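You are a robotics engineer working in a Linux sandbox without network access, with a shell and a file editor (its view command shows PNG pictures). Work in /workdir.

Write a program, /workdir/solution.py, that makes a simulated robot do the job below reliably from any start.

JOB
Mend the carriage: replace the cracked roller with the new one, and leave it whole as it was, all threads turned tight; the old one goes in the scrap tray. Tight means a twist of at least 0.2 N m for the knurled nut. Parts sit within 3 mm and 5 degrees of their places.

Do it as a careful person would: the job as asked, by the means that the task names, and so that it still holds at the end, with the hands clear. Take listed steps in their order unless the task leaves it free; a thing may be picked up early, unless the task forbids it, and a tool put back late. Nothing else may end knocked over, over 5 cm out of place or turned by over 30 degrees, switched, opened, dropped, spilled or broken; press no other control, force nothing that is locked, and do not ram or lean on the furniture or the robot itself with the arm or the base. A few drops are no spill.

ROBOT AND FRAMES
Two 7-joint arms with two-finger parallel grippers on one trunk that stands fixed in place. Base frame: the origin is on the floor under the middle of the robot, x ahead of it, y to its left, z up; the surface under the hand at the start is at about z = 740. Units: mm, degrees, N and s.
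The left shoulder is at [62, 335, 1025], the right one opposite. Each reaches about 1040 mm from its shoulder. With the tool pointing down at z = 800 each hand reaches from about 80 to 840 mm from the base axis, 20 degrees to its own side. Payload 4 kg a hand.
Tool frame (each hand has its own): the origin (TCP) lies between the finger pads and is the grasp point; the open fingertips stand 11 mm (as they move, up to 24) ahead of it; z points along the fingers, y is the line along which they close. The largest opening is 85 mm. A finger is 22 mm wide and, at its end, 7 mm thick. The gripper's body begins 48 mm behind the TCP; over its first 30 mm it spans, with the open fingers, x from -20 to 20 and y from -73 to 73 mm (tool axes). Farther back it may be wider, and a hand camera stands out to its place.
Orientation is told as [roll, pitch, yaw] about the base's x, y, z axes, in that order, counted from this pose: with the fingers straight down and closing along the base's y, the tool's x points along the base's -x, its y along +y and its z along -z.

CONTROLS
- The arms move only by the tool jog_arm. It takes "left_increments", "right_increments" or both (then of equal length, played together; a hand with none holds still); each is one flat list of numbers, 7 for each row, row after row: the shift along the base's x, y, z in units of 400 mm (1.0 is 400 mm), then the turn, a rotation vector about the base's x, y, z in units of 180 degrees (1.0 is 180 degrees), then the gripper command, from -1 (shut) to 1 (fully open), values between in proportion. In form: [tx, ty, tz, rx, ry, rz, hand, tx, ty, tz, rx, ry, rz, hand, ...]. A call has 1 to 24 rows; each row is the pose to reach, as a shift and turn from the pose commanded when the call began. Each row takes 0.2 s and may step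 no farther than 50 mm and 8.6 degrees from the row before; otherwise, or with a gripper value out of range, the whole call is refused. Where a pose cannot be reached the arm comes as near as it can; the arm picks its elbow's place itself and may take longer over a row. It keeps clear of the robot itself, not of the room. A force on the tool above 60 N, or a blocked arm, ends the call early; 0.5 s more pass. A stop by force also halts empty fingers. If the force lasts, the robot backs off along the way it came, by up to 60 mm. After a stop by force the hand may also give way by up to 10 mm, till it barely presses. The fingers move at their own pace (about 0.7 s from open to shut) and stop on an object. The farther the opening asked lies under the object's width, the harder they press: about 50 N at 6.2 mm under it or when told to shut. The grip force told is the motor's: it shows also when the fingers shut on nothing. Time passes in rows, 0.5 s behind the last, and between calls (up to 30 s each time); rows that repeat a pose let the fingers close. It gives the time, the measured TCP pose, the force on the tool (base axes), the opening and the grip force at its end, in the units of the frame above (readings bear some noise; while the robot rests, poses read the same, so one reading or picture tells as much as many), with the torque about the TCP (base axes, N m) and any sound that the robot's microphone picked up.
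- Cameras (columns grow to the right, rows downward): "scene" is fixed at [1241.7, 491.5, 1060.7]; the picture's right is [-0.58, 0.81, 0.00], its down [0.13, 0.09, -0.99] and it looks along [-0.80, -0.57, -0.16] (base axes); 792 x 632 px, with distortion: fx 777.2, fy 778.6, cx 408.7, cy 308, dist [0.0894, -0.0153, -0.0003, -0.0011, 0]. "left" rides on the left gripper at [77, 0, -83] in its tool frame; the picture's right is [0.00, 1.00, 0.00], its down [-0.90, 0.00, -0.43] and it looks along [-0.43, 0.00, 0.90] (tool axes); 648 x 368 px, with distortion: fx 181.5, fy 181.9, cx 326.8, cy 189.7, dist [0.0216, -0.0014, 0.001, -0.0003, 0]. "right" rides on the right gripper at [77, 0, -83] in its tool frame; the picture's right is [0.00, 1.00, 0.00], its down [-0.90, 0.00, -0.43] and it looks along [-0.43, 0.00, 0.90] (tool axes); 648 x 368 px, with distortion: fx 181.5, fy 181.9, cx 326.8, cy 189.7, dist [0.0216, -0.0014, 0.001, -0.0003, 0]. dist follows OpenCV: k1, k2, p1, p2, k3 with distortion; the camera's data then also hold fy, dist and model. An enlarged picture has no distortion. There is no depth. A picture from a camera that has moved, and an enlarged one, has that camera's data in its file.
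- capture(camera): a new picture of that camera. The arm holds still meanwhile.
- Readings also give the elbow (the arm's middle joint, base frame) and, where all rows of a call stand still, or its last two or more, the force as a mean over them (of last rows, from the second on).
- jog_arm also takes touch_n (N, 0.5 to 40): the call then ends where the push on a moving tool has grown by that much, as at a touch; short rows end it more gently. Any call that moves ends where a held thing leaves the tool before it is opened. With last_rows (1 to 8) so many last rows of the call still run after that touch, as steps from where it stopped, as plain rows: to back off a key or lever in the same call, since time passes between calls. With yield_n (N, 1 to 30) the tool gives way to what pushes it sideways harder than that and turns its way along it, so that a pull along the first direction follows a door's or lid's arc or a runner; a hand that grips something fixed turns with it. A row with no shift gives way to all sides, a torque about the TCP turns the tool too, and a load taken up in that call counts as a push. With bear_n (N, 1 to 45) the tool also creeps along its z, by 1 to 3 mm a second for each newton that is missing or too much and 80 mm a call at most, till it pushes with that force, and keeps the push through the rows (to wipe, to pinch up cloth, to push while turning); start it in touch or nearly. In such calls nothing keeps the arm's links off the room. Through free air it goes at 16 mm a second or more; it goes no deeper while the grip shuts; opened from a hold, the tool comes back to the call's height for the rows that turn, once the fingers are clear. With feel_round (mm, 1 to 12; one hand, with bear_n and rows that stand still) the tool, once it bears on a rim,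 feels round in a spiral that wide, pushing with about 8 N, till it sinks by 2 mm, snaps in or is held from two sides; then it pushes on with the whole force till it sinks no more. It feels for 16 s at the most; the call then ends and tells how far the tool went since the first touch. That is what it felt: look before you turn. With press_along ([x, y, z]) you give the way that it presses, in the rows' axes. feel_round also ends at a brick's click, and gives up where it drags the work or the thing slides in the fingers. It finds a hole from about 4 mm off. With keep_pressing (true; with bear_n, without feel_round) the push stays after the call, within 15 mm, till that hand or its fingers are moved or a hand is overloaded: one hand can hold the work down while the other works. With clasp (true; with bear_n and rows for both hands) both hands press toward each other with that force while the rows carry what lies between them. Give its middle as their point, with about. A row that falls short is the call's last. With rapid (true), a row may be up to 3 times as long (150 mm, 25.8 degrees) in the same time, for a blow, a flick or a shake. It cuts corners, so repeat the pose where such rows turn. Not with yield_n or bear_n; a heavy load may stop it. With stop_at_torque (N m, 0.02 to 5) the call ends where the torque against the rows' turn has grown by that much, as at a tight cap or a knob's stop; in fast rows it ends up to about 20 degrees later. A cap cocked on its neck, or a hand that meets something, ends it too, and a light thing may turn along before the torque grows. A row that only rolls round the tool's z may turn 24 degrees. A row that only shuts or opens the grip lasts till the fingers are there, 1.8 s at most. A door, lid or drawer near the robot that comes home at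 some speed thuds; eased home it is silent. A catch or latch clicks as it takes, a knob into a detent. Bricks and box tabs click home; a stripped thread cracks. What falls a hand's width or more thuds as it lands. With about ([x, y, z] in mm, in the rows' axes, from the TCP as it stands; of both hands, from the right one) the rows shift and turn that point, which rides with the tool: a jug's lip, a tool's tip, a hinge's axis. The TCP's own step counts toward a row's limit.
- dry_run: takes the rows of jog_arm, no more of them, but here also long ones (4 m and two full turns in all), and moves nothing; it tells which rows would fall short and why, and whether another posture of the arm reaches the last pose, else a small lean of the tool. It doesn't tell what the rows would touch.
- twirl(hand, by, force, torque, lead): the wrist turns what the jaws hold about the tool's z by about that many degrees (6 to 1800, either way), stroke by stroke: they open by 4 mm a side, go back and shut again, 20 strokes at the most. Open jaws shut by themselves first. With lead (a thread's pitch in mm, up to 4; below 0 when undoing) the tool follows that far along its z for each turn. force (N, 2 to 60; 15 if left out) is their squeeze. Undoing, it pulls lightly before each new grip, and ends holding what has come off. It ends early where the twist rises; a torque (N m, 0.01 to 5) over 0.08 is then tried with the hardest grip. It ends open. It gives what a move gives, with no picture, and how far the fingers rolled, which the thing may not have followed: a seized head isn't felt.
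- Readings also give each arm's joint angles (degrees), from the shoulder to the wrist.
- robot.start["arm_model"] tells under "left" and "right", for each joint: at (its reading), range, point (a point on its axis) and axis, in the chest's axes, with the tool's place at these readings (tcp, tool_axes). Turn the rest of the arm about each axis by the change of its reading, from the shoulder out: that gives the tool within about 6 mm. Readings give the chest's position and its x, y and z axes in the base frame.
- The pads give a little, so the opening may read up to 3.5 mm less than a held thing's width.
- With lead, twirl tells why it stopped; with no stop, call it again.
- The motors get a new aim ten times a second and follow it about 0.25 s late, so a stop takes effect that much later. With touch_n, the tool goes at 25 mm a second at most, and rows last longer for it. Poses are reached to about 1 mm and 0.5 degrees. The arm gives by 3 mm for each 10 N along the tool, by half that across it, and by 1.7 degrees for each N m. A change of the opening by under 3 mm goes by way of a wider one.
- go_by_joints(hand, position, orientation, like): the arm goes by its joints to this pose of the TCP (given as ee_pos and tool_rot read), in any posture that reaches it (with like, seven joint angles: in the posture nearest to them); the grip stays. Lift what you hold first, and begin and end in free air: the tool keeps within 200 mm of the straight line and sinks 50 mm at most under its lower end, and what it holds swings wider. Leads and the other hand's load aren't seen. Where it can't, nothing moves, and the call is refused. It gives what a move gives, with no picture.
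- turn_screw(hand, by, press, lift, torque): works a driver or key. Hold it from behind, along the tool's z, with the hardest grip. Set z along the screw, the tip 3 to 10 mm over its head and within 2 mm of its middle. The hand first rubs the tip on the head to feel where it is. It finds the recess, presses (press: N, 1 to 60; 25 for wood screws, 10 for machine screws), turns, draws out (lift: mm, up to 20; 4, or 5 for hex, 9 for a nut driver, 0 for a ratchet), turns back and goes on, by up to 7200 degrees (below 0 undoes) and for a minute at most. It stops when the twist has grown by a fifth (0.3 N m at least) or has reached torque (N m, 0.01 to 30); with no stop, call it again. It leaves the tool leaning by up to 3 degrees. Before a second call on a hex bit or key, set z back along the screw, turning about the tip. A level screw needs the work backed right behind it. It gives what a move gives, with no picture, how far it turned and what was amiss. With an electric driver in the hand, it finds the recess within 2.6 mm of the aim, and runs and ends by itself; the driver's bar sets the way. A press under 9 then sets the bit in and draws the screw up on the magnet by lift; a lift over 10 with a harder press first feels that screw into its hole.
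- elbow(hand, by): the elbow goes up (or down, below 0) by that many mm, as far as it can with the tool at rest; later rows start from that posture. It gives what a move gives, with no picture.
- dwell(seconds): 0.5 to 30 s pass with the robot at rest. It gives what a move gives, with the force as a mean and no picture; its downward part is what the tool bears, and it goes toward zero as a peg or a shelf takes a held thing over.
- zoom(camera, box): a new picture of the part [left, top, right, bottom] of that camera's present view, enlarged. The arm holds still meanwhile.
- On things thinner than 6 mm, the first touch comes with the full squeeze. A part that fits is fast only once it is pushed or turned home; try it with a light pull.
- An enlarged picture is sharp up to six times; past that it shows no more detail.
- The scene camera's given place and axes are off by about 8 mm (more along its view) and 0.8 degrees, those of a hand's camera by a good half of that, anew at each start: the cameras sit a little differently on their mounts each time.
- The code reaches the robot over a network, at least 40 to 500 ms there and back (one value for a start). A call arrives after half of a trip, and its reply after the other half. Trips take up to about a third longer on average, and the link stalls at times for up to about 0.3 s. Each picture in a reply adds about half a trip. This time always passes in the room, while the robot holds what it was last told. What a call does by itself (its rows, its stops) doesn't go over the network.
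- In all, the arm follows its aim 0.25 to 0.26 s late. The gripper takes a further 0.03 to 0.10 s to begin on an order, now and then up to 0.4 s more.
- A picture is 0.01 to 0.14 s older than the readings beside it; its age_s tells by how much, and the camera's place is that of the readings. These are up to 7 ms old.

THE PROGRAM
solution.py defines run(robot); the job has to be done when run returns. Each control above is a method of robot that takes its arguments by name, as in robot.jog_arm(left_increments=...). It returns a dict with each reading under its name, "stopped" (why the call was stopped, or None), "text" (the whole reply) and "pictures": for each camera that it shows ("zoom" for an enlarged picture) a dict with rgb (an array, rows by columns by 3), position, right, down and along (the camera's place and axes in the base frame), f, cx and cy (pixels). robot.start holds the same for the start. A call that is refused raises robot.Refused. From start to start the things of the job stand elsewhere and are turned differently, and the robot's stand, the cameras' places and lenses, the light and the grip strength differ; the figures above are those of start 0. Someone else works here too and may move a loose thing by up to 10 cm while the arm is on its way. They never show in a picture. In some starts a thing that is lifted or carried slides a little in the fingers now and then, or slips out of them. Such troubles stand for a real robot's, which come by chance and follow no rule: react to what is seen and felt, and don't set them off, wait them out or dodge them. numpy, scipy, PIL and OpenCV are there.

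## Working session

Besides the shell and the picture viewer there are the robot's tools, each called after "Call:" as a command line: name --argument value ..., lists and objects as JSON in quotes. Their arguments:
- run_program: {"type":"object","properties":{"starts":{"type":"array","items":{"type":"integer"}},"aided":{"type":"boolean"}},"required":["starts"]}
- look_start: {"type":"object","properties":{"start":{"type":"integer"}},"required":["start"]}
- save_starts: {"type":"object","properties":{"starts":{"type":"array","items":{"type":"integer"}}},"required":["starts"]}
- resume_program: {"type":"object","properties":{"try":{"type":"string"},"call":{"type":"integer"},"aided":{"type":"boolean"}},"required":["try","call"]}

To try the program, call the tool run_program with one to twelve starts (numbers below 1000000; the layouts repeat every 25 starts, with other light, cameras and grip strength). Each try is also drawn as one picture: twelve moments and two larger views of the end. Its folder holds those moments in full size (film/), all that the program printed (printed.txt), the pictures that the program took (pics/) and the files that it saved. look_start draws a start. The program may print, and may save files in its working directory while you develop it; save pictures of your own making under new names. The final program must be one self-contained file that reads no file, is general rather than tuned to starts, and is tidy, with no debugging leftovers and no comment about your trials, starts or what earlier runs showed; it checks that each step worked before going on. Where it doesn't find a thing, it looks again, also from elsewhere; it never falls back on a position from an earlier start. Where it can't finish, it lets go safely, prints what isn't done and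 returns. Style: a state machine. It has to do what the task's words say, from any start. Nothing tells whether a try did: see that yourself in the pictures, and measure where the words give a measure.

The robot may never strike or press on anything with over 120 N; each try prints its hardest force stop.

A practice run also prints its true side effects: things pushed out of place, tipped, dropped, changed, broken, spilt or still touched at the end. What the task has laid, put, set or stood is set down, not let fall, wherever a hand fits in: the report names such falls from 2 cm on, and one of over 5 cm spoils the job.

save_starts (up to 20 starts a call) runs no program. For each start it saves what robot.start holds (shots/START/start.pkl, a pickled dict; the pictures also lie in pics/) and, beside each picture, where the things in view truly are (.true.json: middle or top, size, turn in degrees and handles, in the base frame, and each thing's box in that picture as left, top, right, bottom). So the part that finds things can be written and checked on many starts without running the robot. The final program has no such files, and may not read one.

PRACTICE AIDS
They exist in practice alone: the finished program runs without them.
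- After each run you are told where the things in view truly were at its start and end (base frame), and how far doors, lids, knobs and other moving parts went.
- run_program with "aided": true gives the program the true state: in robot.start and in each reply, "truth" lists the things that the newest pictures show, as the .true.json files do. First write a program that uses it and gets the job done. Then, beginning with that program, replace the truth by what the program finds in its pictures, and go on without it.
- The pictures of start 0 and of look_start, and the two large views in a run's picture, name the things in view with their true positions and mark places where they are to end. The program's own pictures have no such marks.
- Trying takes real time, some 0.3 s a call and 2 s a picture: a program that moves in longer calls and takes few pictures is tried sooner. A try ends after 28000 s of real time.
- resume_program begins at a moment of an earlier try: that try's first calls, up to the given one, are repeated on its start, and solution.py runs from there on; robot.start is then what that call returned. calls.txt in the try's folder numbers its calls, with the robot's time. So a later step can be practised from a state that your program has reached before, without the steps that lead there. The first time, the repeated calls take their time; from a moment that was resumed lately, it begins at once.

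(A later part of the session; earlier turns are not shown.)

Call:
run_program --starts '[322,323,324,325,326,327,328,329,330,331,332,333]'

```text
start 322: the program ran to its end; ended at 1447 s after 660 calls; force stops 0; side effects: none; picture: runs/033_start322/film.png
truly, at the start (base frame, mm): roller middle [864.0, 45.0, 747.0], turned -42.0 degrees; brass collar middle [668.0, -130.0, 789.0], turned 180.0 degrees; roller middle [572.0, -130.0, 775.0], turned -180.0 degrees; brass collar middle [572.0, -130.0, 789.0], turned 180.0 degrees; roller middle [668.0, -184.0, 775.0], turned -180.0 degrees; brass collar middle [668.0, -184.0, 789.0], turned 180.0 degrees; roller middle [572.0, -184.0, 775.0], turned -180.0 degrees; brass collar middle [572.0, -184.0, 789.0], turned 180.0 degrees; carriage cover middle [620.0, -157.0, 804.0], turned -180.0 degrees; belt clamp middle [620.0, -157.0, 817.0], turned -180.0 degrees; knurled nut middle [647.0, -157.0, 830.0], turned -180.0 degrees; thread cap middle [647.0, -157.0, 852.0], turned -180.0 degrees; knurled nut middle [593.0, -157.0, 830.0], turned 180.0 degrees; thread cap middle [593.0, -157.0, 852.0], turned -180.0 degrees; cracked roller middle [668.0, -130.0, 775.0], turned -180.0 degrees; scrap tray top [288.0, -115.0, 744.0], turned -162.0 degrees
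truly, at the end (base frame, mm): roller middle [668.0, -130.0, 775.0], turned -166.0 degrees; brass collar middle [668.0, -130.0, 789.0], turned -180.0 degrees; roller middle [572.0, -130.0, 775.0], turned -180.0 degrees; brass collar middle [572.0, -130.0, 789.0], turned 180.0 degrees; roller middle [668.0, -184.0, 775.0], turned -180.0 degrees; brass collar middle [668.0, -184.0, 789.0], turned 180.0 degrees; roller middle [572.0, -184.0, 775.0], turned -180.0 degrees; brass collar middle [572.0, -184.0, 789.0], turned 180.0 degrees; carriage cover middle [620.0, -156.0, 804.0], turned 180.0 degrees; belt clamp middle [621.0, -157.0, 817.0], turned -180.0 degrees; knurled nut middle [647.0, -157.0, 830.0], turned 43.0 degrees; thread cap middle [647.0, -157.0, 852.0], turned 170.0 degrees; knurled nut middle [593.0, -157.0, 830.0], turned 94.0 degrees; thread cap middle [593.0, -157.0, 852.0], turned 179.0 degrees; cracked roller middle [287.0, -115.0, 751.0], turned -122.0 degrees; scrap tray top [288.0, -115.0, 744.0], turned -162.0 degrees
offer: stopped in row 13 (right hand): the held thing left the tool; the commanded pose is now the measured one
A knurled nut is tightened to 0.3 N m.
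A knurled nut is tightened to 0.3 N m.
The carriage is mended; the cracked roller is in the scrap tray.

start 323: the program ran to its end; ended at 1256 s after 625 calls; force stops 0; side effects: none; picture: runs/033_start323/film.png
truly, at the start (base frame, mm): roller middle [780.0, -218.0, 747.0], turned 41.0 degrees; brass collar middle [668.0, -130.0, 789.0], turned -180.0 degrees; roller middle [572.0, -130.0, 775.0], turned -180.0 degrees; brass collar middle [572.0, -130.0, 789.0], turned -180.0 degrees; roller middle [668.0, -184.0, 775.0], turned -180.0 degrees; brass collar middle [668.0, -184.0, 789.0], turned -180.0 degrees; roller middle [572.0, -184.0, 775.0], turned -180.0 degrees; brass collar middle [572.0, -184.0, 789.0], turned -180.0 degrees; carriage cover middle [620.0, -157.0, 804.0], turned -180.0 degrees; belt clamp middle [620.0, -157.0, 817.0], turned -180.0 degrees; knurled nut middle [647.0, -157.0, 830.0], turned -180.0 degrees; thread cap middle [647.0, -157.0, 852.0], turned -180.0 degrees; knurled nut middle [593.0, -157.0, 830.0], turned -180.0 degrees; thread cap middle [593.0, -157.0, 852.0], turned -180.0 degrees; cracked roller middle [668.0, -130.0, 775.0], turned -180.0 degrees; scrap tray top [280.0, -110.0, 744.0], turned -169.0 degrees
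truly, at the end (base frame, mm): roller middle [668.0, -129.0, 775.0], turned -89.0 degrees; brass collar middle [668.0, -130.0, 789.0], turned 140.0 degrees; roller middle [572.0, -130.0, 775.0], turned -180.0 degrees; brass collar middle [572.0, -130.0, 789.0], turned -180.0 degrees; roller middle [668.0, -184.0, 775.0], turned -180.0 degrees; brass collar middle [668.0, -184.0, 789.0], turned -180.0 degrees; roller middle [572.0, -184.0, 775.0], turned -180.0 degrees; brass collar middle [572.0, -184.0, 789.0], turned -180.0 degrees; carriage cover middle [619.0, -157.0, 804.0], turned 180.0 degrees; belt clamp middle [620.0, -156.0, 817.0], turned 180.0 degrees; knurled nut middle [647.0, -157.0, 830.0], turned 42.0 degrees; thread cap middle [647.0, -157.0, 852.0], turned 171.0 degrees; knurled nut middle [593.0, -157.0, 830.0], turned -16.0 degrees; thread cap middle [593.0, -157.0, 852.0], turned -179.0 degrees; cracked roller middle [280.0, -110.0, 751.0], turned -139.0 degrees; scrap tray top [280.0, -110.0, 744.0], turned -169.0 degrees
lift: stopped in row 11 (right hand): the held thing left the tool; the commanded pose is now the measured one
offer: stopped in row 8 (right hand): the held thing left the tool; the commanded pose is now the measured one
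A knurled nut is tightened to 0.3 N m.
A knurled nut is tightened to 0.3 N m.
The carriage is mended; the cracked roller is in the scrap tray.

start 324: the program ran to its end; ended at 1112 s after 541 calls; force stops 0; side effects: none; picture: runs/033_start324/film.png
truly, at the start (base frame, mm): roller middle [634.0, 80.0, 747.0], turned 26.0 degrees; brass collar middle [718.0, -80.0, 789.0], turned -180.0 degrees; roller middle [622.0, -80.0, 775.0], turned -180.0 degrees; brass collar middle [622.0, -80.0, 789.0], turned -180.0 degrees; roller middle [718.0, -134.0, 775.0], turned -180.0 degrees; brass collar middle [718.0, -134.0, 789.0], turned -180.0 degrees; roller middle [622.0, -134.0, 775.0], turned -180.0 degrees; brass collar middle [622.0, -134.0, 789.0], turned -180.0 degrees; carriage cover middle [670.0, -107.0, 804.0], turned -180.0 degrees; belt clamp middle [670.0, -107.0, 817.0], turned -180.0 degrees; knurled nut middle [697.0, -107.0, 830.0], turned -180.0 degrees; thread cap middle [697.0, -107.0, 852.0], turned -180.0 degrees; knurled nut middle [643.0, -107.0, 830.0], turned -180.0 degrees; thread cap middle [643.0, -107.0, 852.0], turned -180.0 degrees; cracked roller middle [718.0, -80.0, 775.0], turned -180.0 degrees; scrap tray top [345.0, -85.0, 744.0], turned -170.0 degrees
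truly, at the end (base frame, mm): roller middle [718.0, -80.0, 775.0], turned -24.0 degrees; brass collar middle [718.0, -79.0, 789.0], turned 170.0 degrees; roller middle [622.0, -80.0, 775.0], turned -180.0 degrees; brass collar middle [622.0, -80.0, 789.0], turned -180.0 degrees; roller middle [718.0, -134.0, 775.0], turned -180.0 degrees; brass collar middle [718.0, -134.0, 789.0], turned -180.0 degrees; roller middle [622.0, -134.0, 775.0], turned -180.0 degrees; brass collar middle [622.0, -134.0, 789.0], turned -180.0 degrees; carriage cover middle [671.0, -107.0, 804.0], turned 180.0 degrees; belt clamp middle [671.0, -107.0, 817.0], turned -180.0 degrees; knurled nut middle [697.0, -107.0, 830.0], turned 30.0 degrees; thread cap middle [697.0, -107.0, 852.0], turned -179.0 degrees; knurled nut middle [643.0, -107.0, 830.0], turned 17.0 degrees; thread cap middle [643.0, -107.0, 852.0], turned -178.0 degrees; cracked roller middle [346.0, -85.0, 751.0], turned -130.0 degrees; scrap tray top [345.0, -85.0, 744.0], turned -170.0 degrees
A knurled nut is tightened to 0.26 N m.
A knurled nut is tightened to 0.3 N m.
The carriage is mended; the cracked roller is in the scrap tray.

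start 325: the program ran to its end; ended at 1209 s after 556 calls; force stops 0; side effects: none; picture: runs/033_start325/film.png
truly, at the start (base frame, mm): roller middle [822.0, -137.0, 747.0], turned -26.0 degrees; brass collar middle [668.0, -80.0, 789.0], turned -180.0 degrees; roller middle [572.0, -80.0, 775.0], turned -180.0 degrees; brass collar middle [572.0, -80.0, 789.0], turned -180.0 degrees; roller middle [668.0, -134.0, 775.0], turned -180.0 degrees; brass collar middle [668.0, -134.0, 789.0], turned -180.0 degrees; roller middle [572.0, -134.0, 775.0], turned -180.0 degrees; brass collar middle [572.0, -134.0, 789.0], turned -180.0 degrees; carriage cover middle [620.0, -107.0, 804.0], turned -180.0 degrees; belt clamp middle [620.0, -107.0, 817.0], turned -180.0 degrees; knurled nut middle [647.0, -107.0, 830.0], turned -180.0 degrees; thread cap middle [647.0, -107.0, 852.0], turned -180.0 degrees; knurled nut middle [593.0, -107.0, 830.0], turned -180.0 degrees; thread cap middle [593.0, -107.0, 852.0], turned -180.0 degrees; cracked roller middle [668.0, -80.0, 775.0], turned -180.0 degrees; scrap tray top [432.0, 37.0, 744.0], turned -86.0 degrees
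truly, at the end (base frame, mm): roller middle [668.0, -80.0, 775.0], turned -126.0 degrees; brass collar middle [668.0, -80.0, 789.0], turned 160.0 degrees; roller middle [572.0, -80.0, 775.0], turned -180.0 degrees; brass collar middle [572.0, -80.0, 789.0], turned -180.0 degrees; roller middle [668.0, -134.0, 775.0], turned -180.0 degrees; brass collar middle [668.0, -134.0, 789.0], turned -180.0 degrees; roller middle [572.0, -134.0, 775.0], turned -180.0 degrees; brass collar middle [572.0, -134.0, 789.0], turned -180.0 degrees; carriage cover middle [620.0, -107.0, 804.0], turned 180.0 degrees; belt clamp middle [620.0, -106.0, 817.0], turned 180.0 degrees; knurled nut middle [647.0, -107.0, 830.0], turned 46.0 degrees; thread cap middle [647.0, -107.0, 852.0], turned 173.0 degrees; knurled nut middle [593.0, -107.0, 830.0], turned -12.0 degrees; thread cap middle [593.0, -107.0, 852.0], turned -180.0 degrees; cracked roller middle [432.0, 37.0, 751.0], turned 134.0 degrees; scrap tray top [432.0, 37.0, 744.0], turned -86.0 degrees
A knurled nut is tightened to 0.3 N m.
A knurled nut is tightened to 0.3 N m.
The carriage is mended; the cracked roller is in the scrap tray.

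start 326: the program ran to its end; ended at 1406 s after 663 calls; force stops 0; side effects: none; picture: runs/033_start326/film.png
truly, at the start (base frame, mm): roller middle [846.0, -64.0, 747.0], turned 114.0 degrees; brass collar middle [718.0, -80.0, 789.0], turned -180.0 degrees; roller middle [622.0, -80.0, 775.0], turned -180.0 degrees; brass collar middle [622.0, -80.0, 789.0], turned -180.0 degrees; roller middle [718.0, -134.0, 775.0], turned -180.0 degrees; brass collar middle [718.0, -134.0, 789.0], turned -180.0 degrees; roller middle [622.0, -134.0, 775.0], turned -180.0 degrees; brass collar middle [622.0, -134.0, 789.0], turned -180.0 degrees; carriage cover middle [670.0, -107.0, 804.0], turned -180.0 degrees; belt clamp middle [670.0, -107.0, 817.0], turned -180.0 degrees; knurled nut middle [697.0, -107.0, 830.0], turned -180.0 degrees; thread cap middle [697.0, -107.0, 852.0], turned -180.0 degrees; knurled nut middle [643.0, -107.0, 830.0], turned -180.0 degrees; thread cap middle [643.0, -107.0, 852.0], turned -180.0 degrees; cracked roller middle [718.0, -80.0, 775.0], turned -180.0 degrees; scrap tray top [480.0, 4.0, 744.0], turned 164.0 degrees
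truly, at the end (base frame, mm): roller middle [718.0, -79.0, 775.0], turned -46.0 degrees; brass collar middle [718.0, -79.0, 789.0], turned -170.0 degrees; roller middle [622.0, -80.0, 775.0], turned -180.0 degrees; brass collar middle [622.0, -80.0, 789.0], turned -180.0 degrees; roller middle [718.0, -134.0, 775.0], turned -180.0 degrees; brass collar middle [718.0, -134.0, 789.0], turned -180.0 degrees; roller middle [622.0, -134.0, 775.0], turned -180.0 degrees; brass collar middle [622.0, -134.0, 789.0], turned -180.0 degrees; carriage cover middle [670.0, -106.0, 804.0], turned 180.0 degrees; belt clamp middle [670.0, -106.0, 817.0], turned 180.0 degrees; knurled nut middle [697.0, -107.0, 830.0], turned 43.0 degrees; thread cap middle [697.0, -107.0, 852.0], turned -149.0 degrees; knurled nut middle [643.0, -107.0, 830.0], turned 26.0 degrees; thread cap middle [643.0, -107.0, 852.0], turned 170.0 degrees; cracked roller middle [481.0, 4.0, 751.0], turned -156.0 degrees; scrap tray top [480.0, 4.0, 744.0], turned 164.0 degrees
lift: stopped in row 11 (right hand): the held thing left the tool; the commanded pose is now the measured one
lift: stopped in row 9 (right hand): the held thing left the tool; the commanded pose is now the measured one
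A knurled nut is tightened to 0.3 N m.
A knurled nut is tightened to 0.26 N m.
grasp: the thread cap is not where it was
The carriage is mended; the cracked roller is in the scrap tray.

start 327: the program ran to its end; ended at 1201 s after 576 calls; force stops 0; side effects: none; picture: runs/033_start327/film.png
truly, at the start (base frame, mm): roller middle [759.0, 66.0, 747.0], turned -43.0 degrees; brass collar middle [668.0, -30.0, 789.0], turned 180.0 degrees; roller middle [572.0, -30.0, 775.0], turned -180.0 degrees; brass collar middle [572.0, -30.0, 789.0], turned 180.0 degrees; roller middle [668.0, -84.0, 775.0], turned -180.0 degrees; brass collar middle [668.0, -84.0, 789.0], turned 180.0 degrees; roller middle [572.0, -84.0, 775.0], turned -180.0 degrees; brass collar middle [572.0, -84.0, 789.0], turned 180.0 degrees; carriage cover middle [620.0, -57.0, 804.0], turned -180.0 degrees; belt clamp middle [620.0, -57.0, 817.0], turned -180.0 degrees; knurled nut middle [647.0, -57.0, 830.0], turned -180.0 degrees; thread cap middle [647.0, -57.0, 852.0], turned -180.0 degrees; knurled nut middle [593.0, -57.0, 830.0], turned 180.0 degrees; thread cap middle [593.0, -57.0, 852.0], turned -180.0 degrees; cracked roller middle [668.0, -30.0, 775.0], turned -180.0 degrees; scrap tray top [441.0, 35.0, 744.0], turned -177.0 degrees
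truly, at the end (base frame, mm): roller middle [668.0, -30.0, 775.0], turned -33.0 degrees; brass collar middle [668.0, -30.0, 789.0], turned 10.0 degrees; roller middle [572.0, -30.0, 775.0], turned -180.0 degrees; brass collar middle [572.0, -30.0, 789.0], turned 180.0 degrees; roller middle [668.0, -84.0, 775.0], turned -180.0 degrees; brass collar middle [668.0, -84.0, 789.0], turned 180.0 degrees; roller middle [572.0, -84.0, 775.0], turned -180.0 degrees; carriage cover middle [621.0, -57.0, 804.0], turned 180.0 degrees; belt clamp middle [621.0, -57.0, 817.0], turned 180.0 degrees; knurled nut middle [647.0, -57.0, 830.0], turned 42.0 degrees; thread cap middle [647.0, -57.0, 852.0], turned -180.0 degrees; knurled nut middle [593.0, -57.0, 830.0], turned 33.0 degrees; thread cap middle [593.0, -57.0, 852.0], turned 171.0 degrees; cracked roller middle [441.0, 36.0, 751.0], turned -158.0 degrees; scrap tray top [441.0, 35.0, 744.0], turned -177.0 degrees; scrap tray middle [441.0, 35.0, 755.0], turned -177.0 degrees
A knurled nut is tightened to 0.24 N m.
A knurled nut is tightened to 0.24 N m.
The carriage is mended; the cracked roller is in the scrap tray.

start 328: the program ran to its end; ended at 1295 s after 638 calls; force stops 0; side effects: none; picture: runs/033_start328/film.png
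truly, at the start (base frame, mm): roller middle [600.0, 83.0, 747.0], turned 38.0 degrees; brass collar middle [718.0, -80.0, 789.0], turned -180.0 degrees; roller middle [622.0, -80.0, 775.0], turned -180.0 degrees; brass collar middle [622.0, -80.0, 789.0], turned -180.0 degrees; roller middle [718.0, -134.0, 775.0], turned -180.0 degrees; brass collar middle [718.0, -134.0, 789.0], turned -180.0 degrees; roller middle [622.0, -134.0, 775.0], turned -180.0 degrees; brass collar middle [622.0, -134.0, 789.0], turned -180.0 degrees; carriage cover middle [670.0, -107.0, 804.0], turned -180.0 degrees; belt clamp middle [670.0, -107.0, 817.0], turned -180.0 degrees; knurled nut middle [697.0, -107.0, 830.0], turned -180.0 degrees; thread cap middle [697.0, -107.0, 852.0], turned -180.0 degrees; knurled nut middle [643.0, -107.0, 830.0], turned -180.0 degrees; thread cap middle [643.0, -107.0, 852.0], turned -180.0 degrees; cracked roller middle [718.0, -80.0, 775.0], turned -180.0 degrees; scrap tray top [386.0, 11.0, 744.0], turned -155.0 degrees
truly, at the end (base frame, mm): roller middle [718.0, -80.0, 775.0], turned -22.0 degrees; brass collar middle [718.0, -80.0, 789.0], turned -44.0 degrees; roller middle [622.0, -80.0, 775.0], turned -180.0 degrees; brass collar middle [622.0, -80.0, 789.0], turned -180.0 degrees; roller middle [718.0, -134.0, 775.0], turned -180.0 degrees; brass collar middle [718.0, -134.0, 789.0], turned -180.0 degrees; roller middle [622.0, -134.0, 775.0], turned -180.0 degrees; brass collar middle [622.0, -134.0, 789.0], turned -180.0 degrees; carriage cover middle [670.0, -106.0, 804.0], turned 180.0 degrees; belt clamp middle [671.0, -107.0, 817.0], turned 180.0 degrees; knurled nut middle [697.0, -107.0, 830.0], turned 43.0 degrees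; thread cap middle [697.0, -107.0, 852.0], turned 170.0 degrees; knurled nut middle [643.0, -107.0, 830.0], turned 13.0 degrees; thread cap middle [643.0, -107.0, 852.0], turned 179.0 degrees; cracked roller middle [385.0, 10.0, 751.0], turned -115.0 degrees; scrap tray top [386.0, 11.0, 744.0], turned -155.0 degrees
grasp: the fingers did not close on the brass collar
offer: stopped in row 19 (right hand): the held thing left the tool; the commanded pose is now the measured one
A knurled nut is tightened to 0.3 N m.
A knurled nut is tightened to 0.3 N m.
The carriage is mended; the cracked roller is in the scrap tray.

start 329: the program ran to its end; ended at 1633 s after 780 calls; force stops 0; side effects: none; picture: runs/033_start329/film.png
truly, at the start (base frame, mm): roller middle [697.0, -228.0, 747.0], turned -79.0 degrees; brass collar middle [668.0, -80.0, 789.0], turned 180.0 degrees; roller middle [572.0, -80.0, 775.0], turned -180.0 degrees; brass collar middle [572.0, -80.0, 789.0], turned 180.0 degrees; roller middle [668.0, -134.0, 775.0], turned -180.0 degrees; brass collar middle [668.0, -134.0, 789.0], turned 180.0 degrees; roller middle [572.0, -134.0, 775.0], turned -180.0 degrees; brass collar middle [572.0, -134.0, 789.0], turned 180.0 degrees; carriage cover middle [620.0, -107.0, 804.0], turned -180.0 degrees; belt clamp middle [620.0, -107.0, 817.0], turned -180.0 degrees; knurled nut middle [647.0, -107.0, 830.0], turned -180.0 degrees; thread cap middle [647.0, -107.0, 852.0], turned -180.0 degrees; knurled nut middle [593.0, -107.0, 830.0], turned 180.0 degrees; thread cap middle [593.0, -107.0, 852.0], turned -180.0 degrees; cracked roller middle [668.0, -80.0, 775.0], turned -180.0 degrees; scrap tray top [446.0, -190.0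, 744.0], turned -154.0 degrees
truly, at the end (base frame, mm): roller middle [668.0, -80.0, 775.0], turned 21.0 degrees; brass collar middle [668.0, -80.0, 789.0], turned 30.0 degrees; roller middle [572.0, -80.0, 775.0], turned -180.0 degrees; brass collar middle [572.0, -80.0, 789.0], turned 180.0 degrees; roller middle [668.0, -134.0, 775.0], turned -180.0 degrees; brass collar middle [668.0, -134.0, 789.0], turned 180.0 degrees; roller middle [572.0, -134.0, 775.0], turned -180.0 degrees; brass collar middle [572.0, -134.0, 789.0], turned 180.0 degrees; carriage cover middle [619.0, -107.0, 804.0], turned 180.0 degrees; belt clamp middle [621.0, -107.0, 817.0], turned 180.0 degrees; knurled nut middle [647.0, -107.0, 830.0], turned -118.0 degrees; thread cap middle [647.0, -107.0, 852.0], turned -149.0 degrees; knurled nut middle [593.0, -107.0, 830.0], turned -10.0 degrees; thread cap middle [593.0, -107.0, 852.0], turned -178.0 degrees; cracked roller middle [446.0, -190.0, 751.0], turned -120.0 degrees; scrap tray top [446.0, -190.0, 744.0], turned -154.0 degrees
park: stopped in row 11 (right hand): the held thing left the tool; the commanded pose is now the measured one
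park: stopped in row 15 (right hand): the held thing left the tool; the commanded pose is now the measured one
park: stopped in row 14 (right hand): the held thing left the tool; the commanded pose is now the measured one
push_home: the cover does not go on
A knurled nut is tightened to 0.3 N m.
A knurled nut is tightened to 0.3 N m.
The carriage is mended; the cracked roller is in the scrap tray.

start 330: the program ran to its end; ended at 1207 s after 535 calls; force stops 0; side effects: none; picture: runs/033_start330/film.png
truly, at the start (base frame, mm): roller middle [620.0, 89.0, 747.0], turned -63.0 degrees; brass collar middle [668.0, -30.0, 789.0], turned 180.0 degrees; roller middle [572.0, -30.0, 775.0], turned -180.0 degrees; brass collar middle [572.0, -30.0, 789.0], turned 180.0 degrees; roller middle [668.0, -84.0, 775.0], turned -180.0 degrees; brass collar middle [668.0, -84.0, 789.0], turned 180.0 degrees; roller middle [572.0, -84.0, 775.0], turned -180.0 degrees; brass collar middle [572.0, -84.0, 789.0], turned 180.0 degrees; carriage cover middle [620.0, -57.0, 804.0], turned -180.0 degrees; belt clamp middle [620.0, -57.0, 817.0], turned -180.0 degrees; knurled nut middle [647.0, -57.0, 830.0], turned -180.0 degrees; thread cap middle [647.0, -57.0, 852.0], turned -180.0 degrees; knurled nut middle [593.0, -57.0, 830.0], turned 180.0 degrees; thread cap middle [593.0, -57.0, 852.0], turned -180.0 degrees; cracked roller middle [668.0, -30.0, 775.0], turned -180.0 degrees; scrap tray top [406.0, -47.0, 744.0], turned 166.0 degrees
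truly, at the end (base frame, mm): roller middle [668.0, -30.0, 775.0], turned -82.0 degrees; brass collar middle [668.0, -30.0, 789.0], turned 170.0 degrees; roller middle [572.0, -30.0, 775.0], turned -180.0 degrees; brass collar middle [572.0, -30.0, 789.0], turned 180.0 degrees; roller middle [668.0, -84.0, 775.0], turned -180.0 degrees; brass collar middle [668.0, -84.0, 789.0], turned 180.0 degrees; roller middle [572.0, -84.0, 775.0], turned -180.0 degrees; brass collar middle [572.0, -84.0, 789.0], turned 180.0 degrees; carriage cover middle [621.0, -57.0, 804.0], turned 180.0 degrees; belt clamp middle [621.0, -57.0, 817.0], turned 180.0 degrees; knurled nut middle [647.0, -57.0, 830.0], turned 49.0 degrees; thread cap middle [647.0, -57.0, 852.0], turned -150.0 degrees; knurled nut middle [593.0, -57.0, 830.0], turned 4.0 degrees; thread cap middle [593.0, -57.0, 852.0], turned 178.0 degrees; cracked roller middle [407.0, -46.0, 751.0], turned -165.0 degrees; scrap tray top [406.0, -47.0, 744.0], turned 166.0 degrees
A knurled nut is tightened to 0.3 N m.
A knurled nut is tightened to 0.26 N m.
The carriage is mended; the cracked roller is in the scrap tray.

start 331: the program ran to its end; ended at 1169 s after 552 calls; force stops 0; side effects: none; picture: runs/033_start331/film.png
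truly, at the start (base frame, mm): roller middle [787.0, 0.0, 747.0], turned -80.0 degrees; brass collar middle [718.0, -130.0, 789.0], turned -180.0 degrees; roller middle [622.0, -130.0, 775.0], turned -180.0 degrees; brass collar middle [622.0, -130.0, 789.0], turned -180.0 degrees; roller middle [718.0, -184.0, 775.0], turned -180.0 degrees; brass collar middle [718.0, -184.0, 789.0], turned -180.0 degrees; roller middle [622.0, -184.0, 775.0], turned -180.0 degrees; brass collar middle [622.0, -184.0, 789.0], turned -180.0 degrees; carriage cover middle [670.0, -157.0, 804.0], turned -180.0 degrees; belt clamp middle [670.0, -157.0, 817.0], turned -180.0 degrees; knurled nut middle [697.0, -157.0, 830.0], turned -180.0 degrees; thread cap middle [697.0, -157.0, 852.0], turned -180.0 degrees; knurled nut middle [643.0, -157.0, 830.0], turned -180.0 degrees; thread cap middle [643.0, -157.0, 852.0], turned -180.0 degrees; cracked roller middle [718.0, -130.0, 775.0], turned -180.0 degrees; scrap tray top [377.0, -158.0, 744.0], turned 170.0 degrees
truly, at the end (base frame, mm): roller middle [718.0, -129.0, 775.0], turned -80.0 degrees; brass collar middle [718.0, -129.0, 789.0], turned 0.0 degrees; roller middle [622.0, -130.0, 775.0], turned -180.0 degrees; brass collar middle [622.0, -130.0, 789.0], turned -180.0 degrees; roller middle [718.0, -184.0, 775.0], turned -180.0 degrees; brass collar middle [718.0, -184.0, 789.0], turned -180.0 degrees; roller middle [622.0, -184.0, 775.0], turned -180.0 degrees; brass collar middle [622.0, -184.0, 789.0], turned -180.0 degrees; carriage cover middle [671.0, -156.0, 804.0], turned 180.0 degrees; belt clamp middle [671.0, -157.0, 817.0], turned 180.0 degrees; knurled nut middle [697.0, -157.0, 830.0], turned 43.0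 degrees; thread cap middle [697.0, -157.0, 852.0], turned 180.0 degrees; knurled nut middle [643.0, -157.0, 830.0], turned 96.0 degrees; thread cap middle [643.0, -157.0, 852.0], turned -178.0 degrees; cracked roller middle [377.0, -157.0, 751.0], turned -150.0 degrees; scrap tray top [377.0, -158.0, 744.0], turned 170.0 degrees
A knurled nut is tightened to 0.3 N m.
A knurled nut is tightened to 0.3 N m.
The carriage is mended; the cracked roller is in the scrap tray.

start 332: the program ran to its end; ended at 1340 s after 542 calls; force stops 0; side effects: none; picture: runs/033_start332/film.png
truly, at the start (base frame, mm): roller middle [486.0, 18.0, 747.0], turned 72.0 degrees; brass collar middle [668.0, -130.0, 789.0], turned -180.0 degrees; roller middle [572.0, -130.0, 775.0], turned -180.0 degrees; brass collar middle [572.0, -130.0, 789.0], turned -180.0 degrees; roller middle [668.0, -184.0, 775.0], turned -180.0 degrees; brass collar middle [668.0, -184.0, 789.0], turned -180.0 degrees; roller middle [572.0, -184.0, 775.0], turned -180.0 degrees; carriage cover middle [620.0, -157.0, 804.0], turned -180.0 degrees; belt clamp middle [620.0, -157.0, 817.0], turned -180.0 degrees; knurled nut middle [647.0, -157.0, 830.0], turned -180.0 degrees; thread cap middle [647.0, -157.0, 852.0], turned -180.0 degrees; knurled nut middle [593.0, -157.0, 830.0], turned -180.0 degrees; thread cap middle [593.0, -157.0, 852.0], turned -180.0 degrees; cracked roller middle [668.0, -130.0, 775.0], turned -180.0 degrees; scrap tray top [306.0, -176.0, 744.0], turned 145.0 degrees; leaflet middle [548.0, -408.0, 873.0], turned -172.0 degrees
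truly, at the end (base frame, mm): roller middle [668.0, -129.0, 775.0], turned 72.0 degrees; brass collar middle [668.0, -129.0, 789.0], turned 180.0 degrees; roller middle [572.0, -130.0, 775.0], turned -180.0 degrees; brass collar middle [572.0, -130.0, 789.0], turned -180.0 degrees; roller middle [668.0, -184.0, 775.0], turned -180.0 degrees; brass collar middle [668.0, -184.0, 789.0], turned -180.0 degrees; roller middle [572.0, -184.0, 775.0], turned -180.0 degrees; brass collar middle [572.0, -184.0, 789.0], turned -180.0 degrees; carriage cover middle [621.0, -157.0, 804.0], turned 180.0 degrees; belt clamp middle [621.0, -157.0, 817.0], turned 180.0 degrees; knurled nut middle [647.0, -157.0, 830.0], turned 39.0 degrees; thread cap middle [647.0, -157.0, 852.0], turned -179.0 degrees; knurled nut middle [593.0, -157.0, 830.0], turned -13.0 degrees; thread cap middle [593.0, -157.0, 852.0], turned -179.0 degrees; cracked roller middle [307.0, -176.0, 751.0], turned -175.0 degrees; scrap tray top [306.0, -176.0, 744.0], turned 145.0 degrees
A knurled nut is tightened to 0.3 N m.
A knurled nut is tightened to 0.3 N m.
The carriage is mended; the cracked roller is in the scrap tray.

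start 333: the program ran to its end; ended at 1325 s after 584 calls; force stops 0; side effects: none; picture: runs/033_start333/film.png
truly, at the start (base frame, mm): roller middle [656.0, -126.0, 747.0], turned 43.0 degrees; brass collar middle [668.0, -30.0, 789.0], turned -180.0 degrees; roller middle [572.0, -30.0, 775.0], turned -180.0 degrees; brass collar middle [572.0, -30.0, 789.0], turned -180.0 degrees; roller middle [668.0, -84.0, 775.0], turned -180.0 degrees; brass collar middle [668.0, -84.0, 789.0], turned -180.0 degrees; roller middle [572.0, -84.0, 775.0], turned -180.0 degrees; brass collar middle [572.0, -84.0, 789.0], turned -180.0 degrees; carriage cover middle [620.0, -57.0, 804.0], turned -180.0 degrees; belt clamp middle [620.0, -57.0, 817.0], turned -180.0 degrees; knurled nut middle [647.0, -57.0, 830.0], turned -180.0 degrees; thread cap middle [647.0, -57.0, 852.0], turned -180.0 degrees; knurled nut middle [593.0, -57.0, 830.0], turned -180.0 degrees; thread cap middle [593.0, -57.0, 852.0], turned -180.0 degrees; cracked roller middle [668.0, -30.0, 775.0], turned -180.0 degrees; scrap tray top [277.0, -108.0, 744.0], turned -178.0 degrees
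truly, at the end (base frame, mm): roller middle [668.0, -30.0, 775.0], turned 24.0 degrees; brass collar middle [668.0, -29.0, 789.0], turned 123.0 degrees; roller middle [572.0, -30.0, 775.0], turned -180.0 degrees; brass collar middle [572.0, -30.0, 789.0], turned -180.0 degrees; roller middle [668.0, -84.0, 775.0], turned -180.0 degrees; brass collar middle [668.0, -84.0, 789.0], turned -180.0 degrees; roller middle [572.0, -84.0, 775.0], turned -180.0 degrees; carriage cover middle [620.0, -57.0, 804.0], turned 180.0 degrees; belt clamp middle [621.0, -57.0, 817.0], turned 180.0 degrees; knurled nut middle [647.0, -57.0, 830.0], turned 46.0 degrees; thread cap middle [647.0, -57.0, 852.0], turned 179.0 degrees; knurled nut middle [593.0, -57.0, 830.0], turned 53.0 degrees; thread cap middle [593.0, -57.0, 852.0], turned 150.0 degrees; cracked roller middle [277.0, -107.0, 751.0], turned -139.0 degrees; scrap tray top [277.0, -107.0, 744.0], turned -178.0 degrees; scrap tray middle [277.0, -107.0, 755.0], turned -178.0 degrees
offer: stopped in row 8 (right hand): the held thing left the tool; the commanded pose is now the measured one
A knurled nut is tightened to 0.26 N m.
A knurled nut is tightened to 0.26 N m.
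The carriage is mended; the cracked roller is in the scrap tray.
```

Call:
run_program --starts '[334]'

```text
start 334: the program ran to its end; ended at 1171 s after 574 calls; force stops 0; side effects: none; picture: runs/034_start334/film.png
truly, at the start (base frame, mm): roller middle [906.0, 62.0, 747.0], turned 30.0 degrees; brass collar middle [718.0, -80.0, 789.0], turned -180.0 degrees; roller middle [622.0, -80.0, 775.0], turned -180.0 degrees; brass collar middle [622.0, -80.0, 789.0], turned -180.0 degrees; roller middle [718.0, -134.0, 775.0], turned -180.0 degrees; brass collar middle [718.0, -134.0, 789.0], turned -180.0 degrees; roller middle [622.0, -134.0, 775.0], turned -180.0 degrees; brass collar middle [622.0, -134.0, 789.0], turned -180.0 degrees; carriage cover middle [670.0, -107.0, 804.0], turned -180.0 degrees; belt clamp middle [670.0, -107.0, 817.0], turned -180.0 degrees; knurled nut middle [697.0, -107.0, 830.0], turned -180.0 degrees; thread cap middle [697.0, -107.0, 852.0], turned -180.0 degrees; knurled nut middle [643.0, -107.0, 830.0], turned -180.0 degrees; thread cap middle [643.0, -107.0, 852.0], turned -180.0 degrees; cracked roller middle [718.0, -80.0, 775.0], turned -180.0 degrees; scrap tray top [421.0, -155.0, 744.0], turned 172.0 degrees
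truly, at the end (base frame, mm): roller middle [718.0, -80.0, 775.0], turned -100.0 degrees; brass collar middle [718.0, -79.0, 789.0], turned -170.0 degrees; roller middle [622.0, -80.0, 775.0], turned -180.0 degrees; brass collar middle [622.0, -80.0, 789.0], turned -180.0 degrees; roller middle [718.0, -134.0, 775.0], turned -180.0 degrees; brass collar middle [718.0, -134.0, 789.0], turned -180.0 degrees; roller middle [622.0, -134.0, 775.0], turned -180.0 degrees; brass collar middle [622.0, -134.0, 789.0], turned -180.0 degrees; carriage cover middle [670.0, -106.0, 804.0], turned 180.0 degrees; belt clamp middle [670.0, -107.0, 817.0], turned 180.0 degrees; knurled nut middle [697.0, -107.0, 830.0], turned 44.0 degrees; thread cap middle [697.0, -107.0, 852.0], turned 180.0 degrees; knurled nut middle [643.0, -107.0, 830.0], turned 50.0 degrees; thread cap middle [643.0, -107.0, 852.0], turned -180.0 degrees; cracked roller middle [420.0, -154.0, 751.0], turned -169.0 degrees; scrap tray top [421.0, -155.0, 744.0], turned 172.0 degrees
A knurled nut is tightened to 0.26 N m.
A knurled nut is tightened to 0.26 N m.
The carriage is mended; the cracked roller is in the scrap tray.
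```

```bash
cd /workdir && ls runs | tail -30 && for d in runs/032_* runs/033_* runs/034_*; do if [ -f $d/solution.py ]; then cmp -s solution.py $d/solution.py && echo "$d same" || echo "$d DIFFERENT"; fi; done; wc -l solution.py; grep -n -i -E "truth|open\(|pickle|imwrite|debug|TODO|start [0-9]" solution.py | head; ls runs/033_start329
```

```text
030_start303
030_start305
030_start306
031_start300
031_start301
032_start310
032_start311
032_start312
032_start313
032_start314
032_start315
032_start316
032_start317
032_start318
032_start319
032_start320
032_start321
033_start322
033_start323
033_start324
033_start325
033_start326
033_start327
033_start328
033_start329
033_start330
033_start331
033_start332
033_start333
034_start334
runs/032_start310 same
runs/032_start311 same
runs/032_start312 same
runs/032_start313 same
runs/032_start314 same
runs/032_start315 same
runs/032_start316 same
runs/032_start317 same
runs/032_start318 same
runs/032_start319 same
runs/032_start320 same
runs/032_start321 same
runs/033_start322 same
runs/033_start323 same
runs/033_start324 same
runs/033_start325 same
runs/033_start326 same
runs/033_start327 same
runs/033_start328 same
runs/033_start329 same
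runs/033_start330 same
runs/033_start331 same
runs/033_start332 same
runs/033_start333 same
runs/034_start334 same
1794 solution.py
calls.txt
film
film.png
pics
printed.txt
solution.py
```

```bash
cd /workdir && for d in runs/032_* runs/033_* runs/034_*; do echo "== $d"; cat $d/printed.txt | cut -c1-170 | tail -25; done | head -400
```

```text
== runs/032_start310
A knurled nut is tightened to 0.3 N m.
grasp: the knurled nut is not where it was
A knurled nut is tightened to 0.3 N m.
The carriage is mended; the cracked roller is in the scrap tray.
== runs/032_start311
A knurled nut is tightened to 0.3 N m.
A knurled nut is tightened to 0.3 N m.
The carriage is mended; the cracked roller is in the scrap tray.
== runs/032_start312
grasp: the knurled nut is not where it was
A knurled nut is tightened to 0.26 N m.
A knurled nut is tightened to 0.3 N m.
The carriage is mended; the cracked roller is in the scrap tray.
== runs/032_start313
A knurled nut is tightened to 0.3 N m.
A knurled nut is tightened to 0.3 N m.
The carriage is mended; the cracked roller is in the scrap tray.
== runs/032_start314
A knurled nut is tightened to 0.3 N m.
A knurled nut is tightened to 0.3 N m.
The carriage is mended; the cracked roller is in the scrap tray.
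== runs/032_start315
park: stopped in row 1 (right hand): the held thing left the tool; the commanded pose is now the measured one
A knurled nut is tightened to 0.3 N m.
A knurled nut is tightened to 0.26 N m.
The carriage is mended; the cracked roller is in the scrap tray.
== runs/032_start316
grasp: the fingers did not close on the cover
A knurled nut is tightened to 0.26 N m.
lift: stopped in row 3 (right hand): the held thing left the tool; the commanded pose is now the measured one
A knurled nut is tightened to 0.3 N m.
The carriage is mended; the cracked roller is in the scrap tray.
== runs/032_start317
A knurled nut is tightened to 0.3 N m.
A knurled nut is tightened to 0.3 N m.
The carriage is mended; the cracked roller is in the scrap tray.
== runs/032_start318
A knurled nut is tightened to 0.26 N m.
A knurled nut is tightened to 0.24 N m.
The carriage is mended; the cracked roller is in the scrap tray.
== runs/032_start319
grasp: the fingers did not close on the new roller
offer: stopped in row 1 (right hand): the held thing left the tool; the commanded pose is now the measured one
A knurled nut is tightened to 0.3 N m.
A knurled nut is tightened to 0.3 N m.
The carriage is mended; the cracked roller is in the scrap tray.
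== runs/032_start320
A knurled nut is tightened to 0.3 N m.
A knurled nut is tightened to 0.3 N m.
grasp: the thread cap is not where it was
The carriage is mended; the cracked roller is in the scrap tray.
== runs/032_start321
A knurled nut is tightened to 0.3 N m.
A knurled nut is tightened to 0.3 N m.
The carriage is mended; the cracked roller is in the scrap tray.
== runs/033_start322
offer: stopped in row 13 (right hand): the held thing left the tool; the commanded pose is now the measured one
A knurled nut is tightened to 0.3 N m.
A knurled nut is tightened to 0.3 N m.
The carriage is mended; the cracked roller is in the scrap tray.
== runs/033_start323
lift: stopped in row 11 (right hand): the held thing left the tool; the commanded pose is now the measured one
offer: stopped in row 8 (right hand): the held thing left the tool; the commanded pose is now the measured one
A knurled nut is tightened to 0.3 N m.
A knurled nut is tightened to 0.3 N m.
The carriage is mended; the cracked roller is in the scrap tray.
== runs/033_start324
A knurled nut is tightened to 0.26 N m.
A knurled nut is tightened to 0.3 N m.
The carriage is mended; the cracked roller is in the scrap tray.
== runs/033_start325
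A knurled nut is tightened to 0.3 N m.
A knurled nut is tightened to 0.3 N m.
The carriage is mended; the cracked roller is in the scrap tray.
== runs/033_start326
lift: stopped in row 11 (right hand): the held thing left the tool; the commanded pose is now the measured one
lift: stopped in row 9 (right hand): the held thing left the tool; the commanded pose is now the measured one
A knurled nut is tightened to 0.3 N m.
A knurled nut is tightened to 0.26 N m.
grasp: the thread cap is not where it was
The carriage is mended; the cracked roller is in the scrap tray.
== runs/033_start327
A knurled nut is tightened to 0.24 N m.
A knurled nut is tightened to 0.24 N m.
The carriage is mended; the cracked roller is in the scrap tray.
== runs/033_start328
grasp: the fingers did not close on the brass collar
offer: stopped in row 19 (right hand): the held thing left the tool; the commanded pose is now the measured one
A knurled nut is tightened to 0.3 N m.
A knurled nut is tightened to 0.3 N m.
The carriage is mended; the cracked roller is in the scrap tray.
== runs/033_start329
park: stopped in row 11 (right hand): the held thing left the tool; the commanded pose is now the measured one
park: stopped in row 15 (right hand): the held thing left the tool; the commanded pose is now the measured one
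park: stopped in row 14 (right hand): the held thing left the tool; the commanded pose is now the measured one
push_home: the cover does not go on
A knurled nut is tightened to 0.3 N m.
A knurled nut is tightened to 0.3 N m.
The carriage is mended; the cracked roller is in the scrap tray.
== runs/033_start330
A knurled nut is tightened to 0.3 N m.
A knurled nut is tightened to 0.26 N m.
The carriage is mended; the cracked roller is in the scrap tray.
== runs/033_start331
A knurled nut is tightened to 0.3 N m.
A knurled nut is tightened to 0.3 N m.
The carriage is mended; the cracked roller is in the scrap tray.
== runs/033_start332
A knurled nut is tightened to 0.3 N m.
A knurled nut is tightened to 0.3 N m.
The carriage is mended; the cracked roller is in the scrap tray.
== runs/033_start333
offer: stopped in row 8 (right hand): the held thing left the tool; the commanded pose is now the measured one
A knurled nut is tightened to 0.26 N m.
A knurled nut is tightened to 0.26 N m.
The carriage is mended; the cracked roller is in the scrap tray.
== runs/034_start334
A knurled nut is tightened to 0.26 N m.
A knurled nut is tightened to 0.26 N m.
The carriage is mended; the cracked roller is in the scrap tray.
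```

View /workdir/runs/033_start329/film.png

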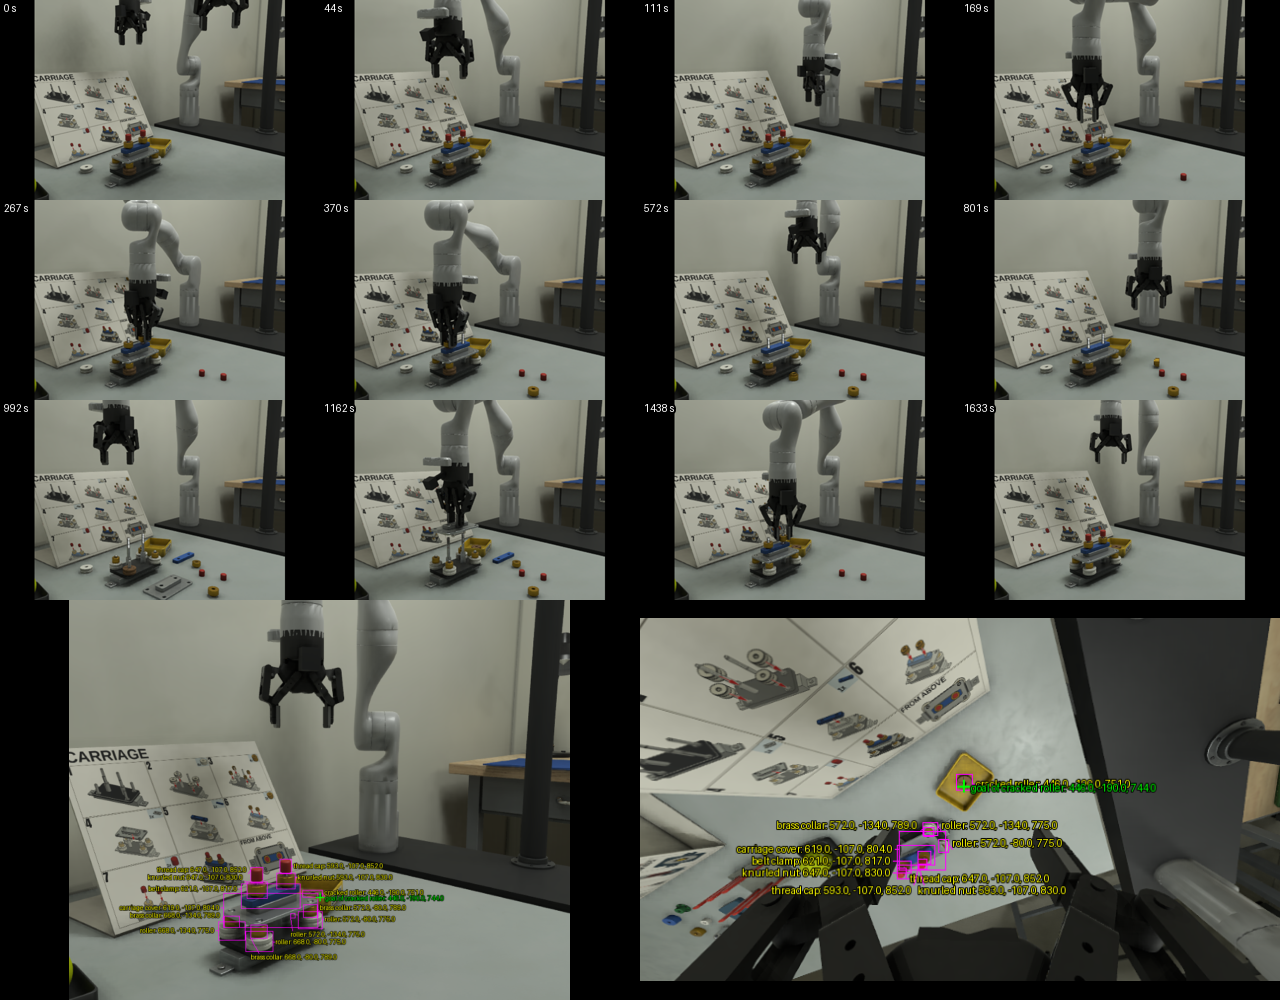

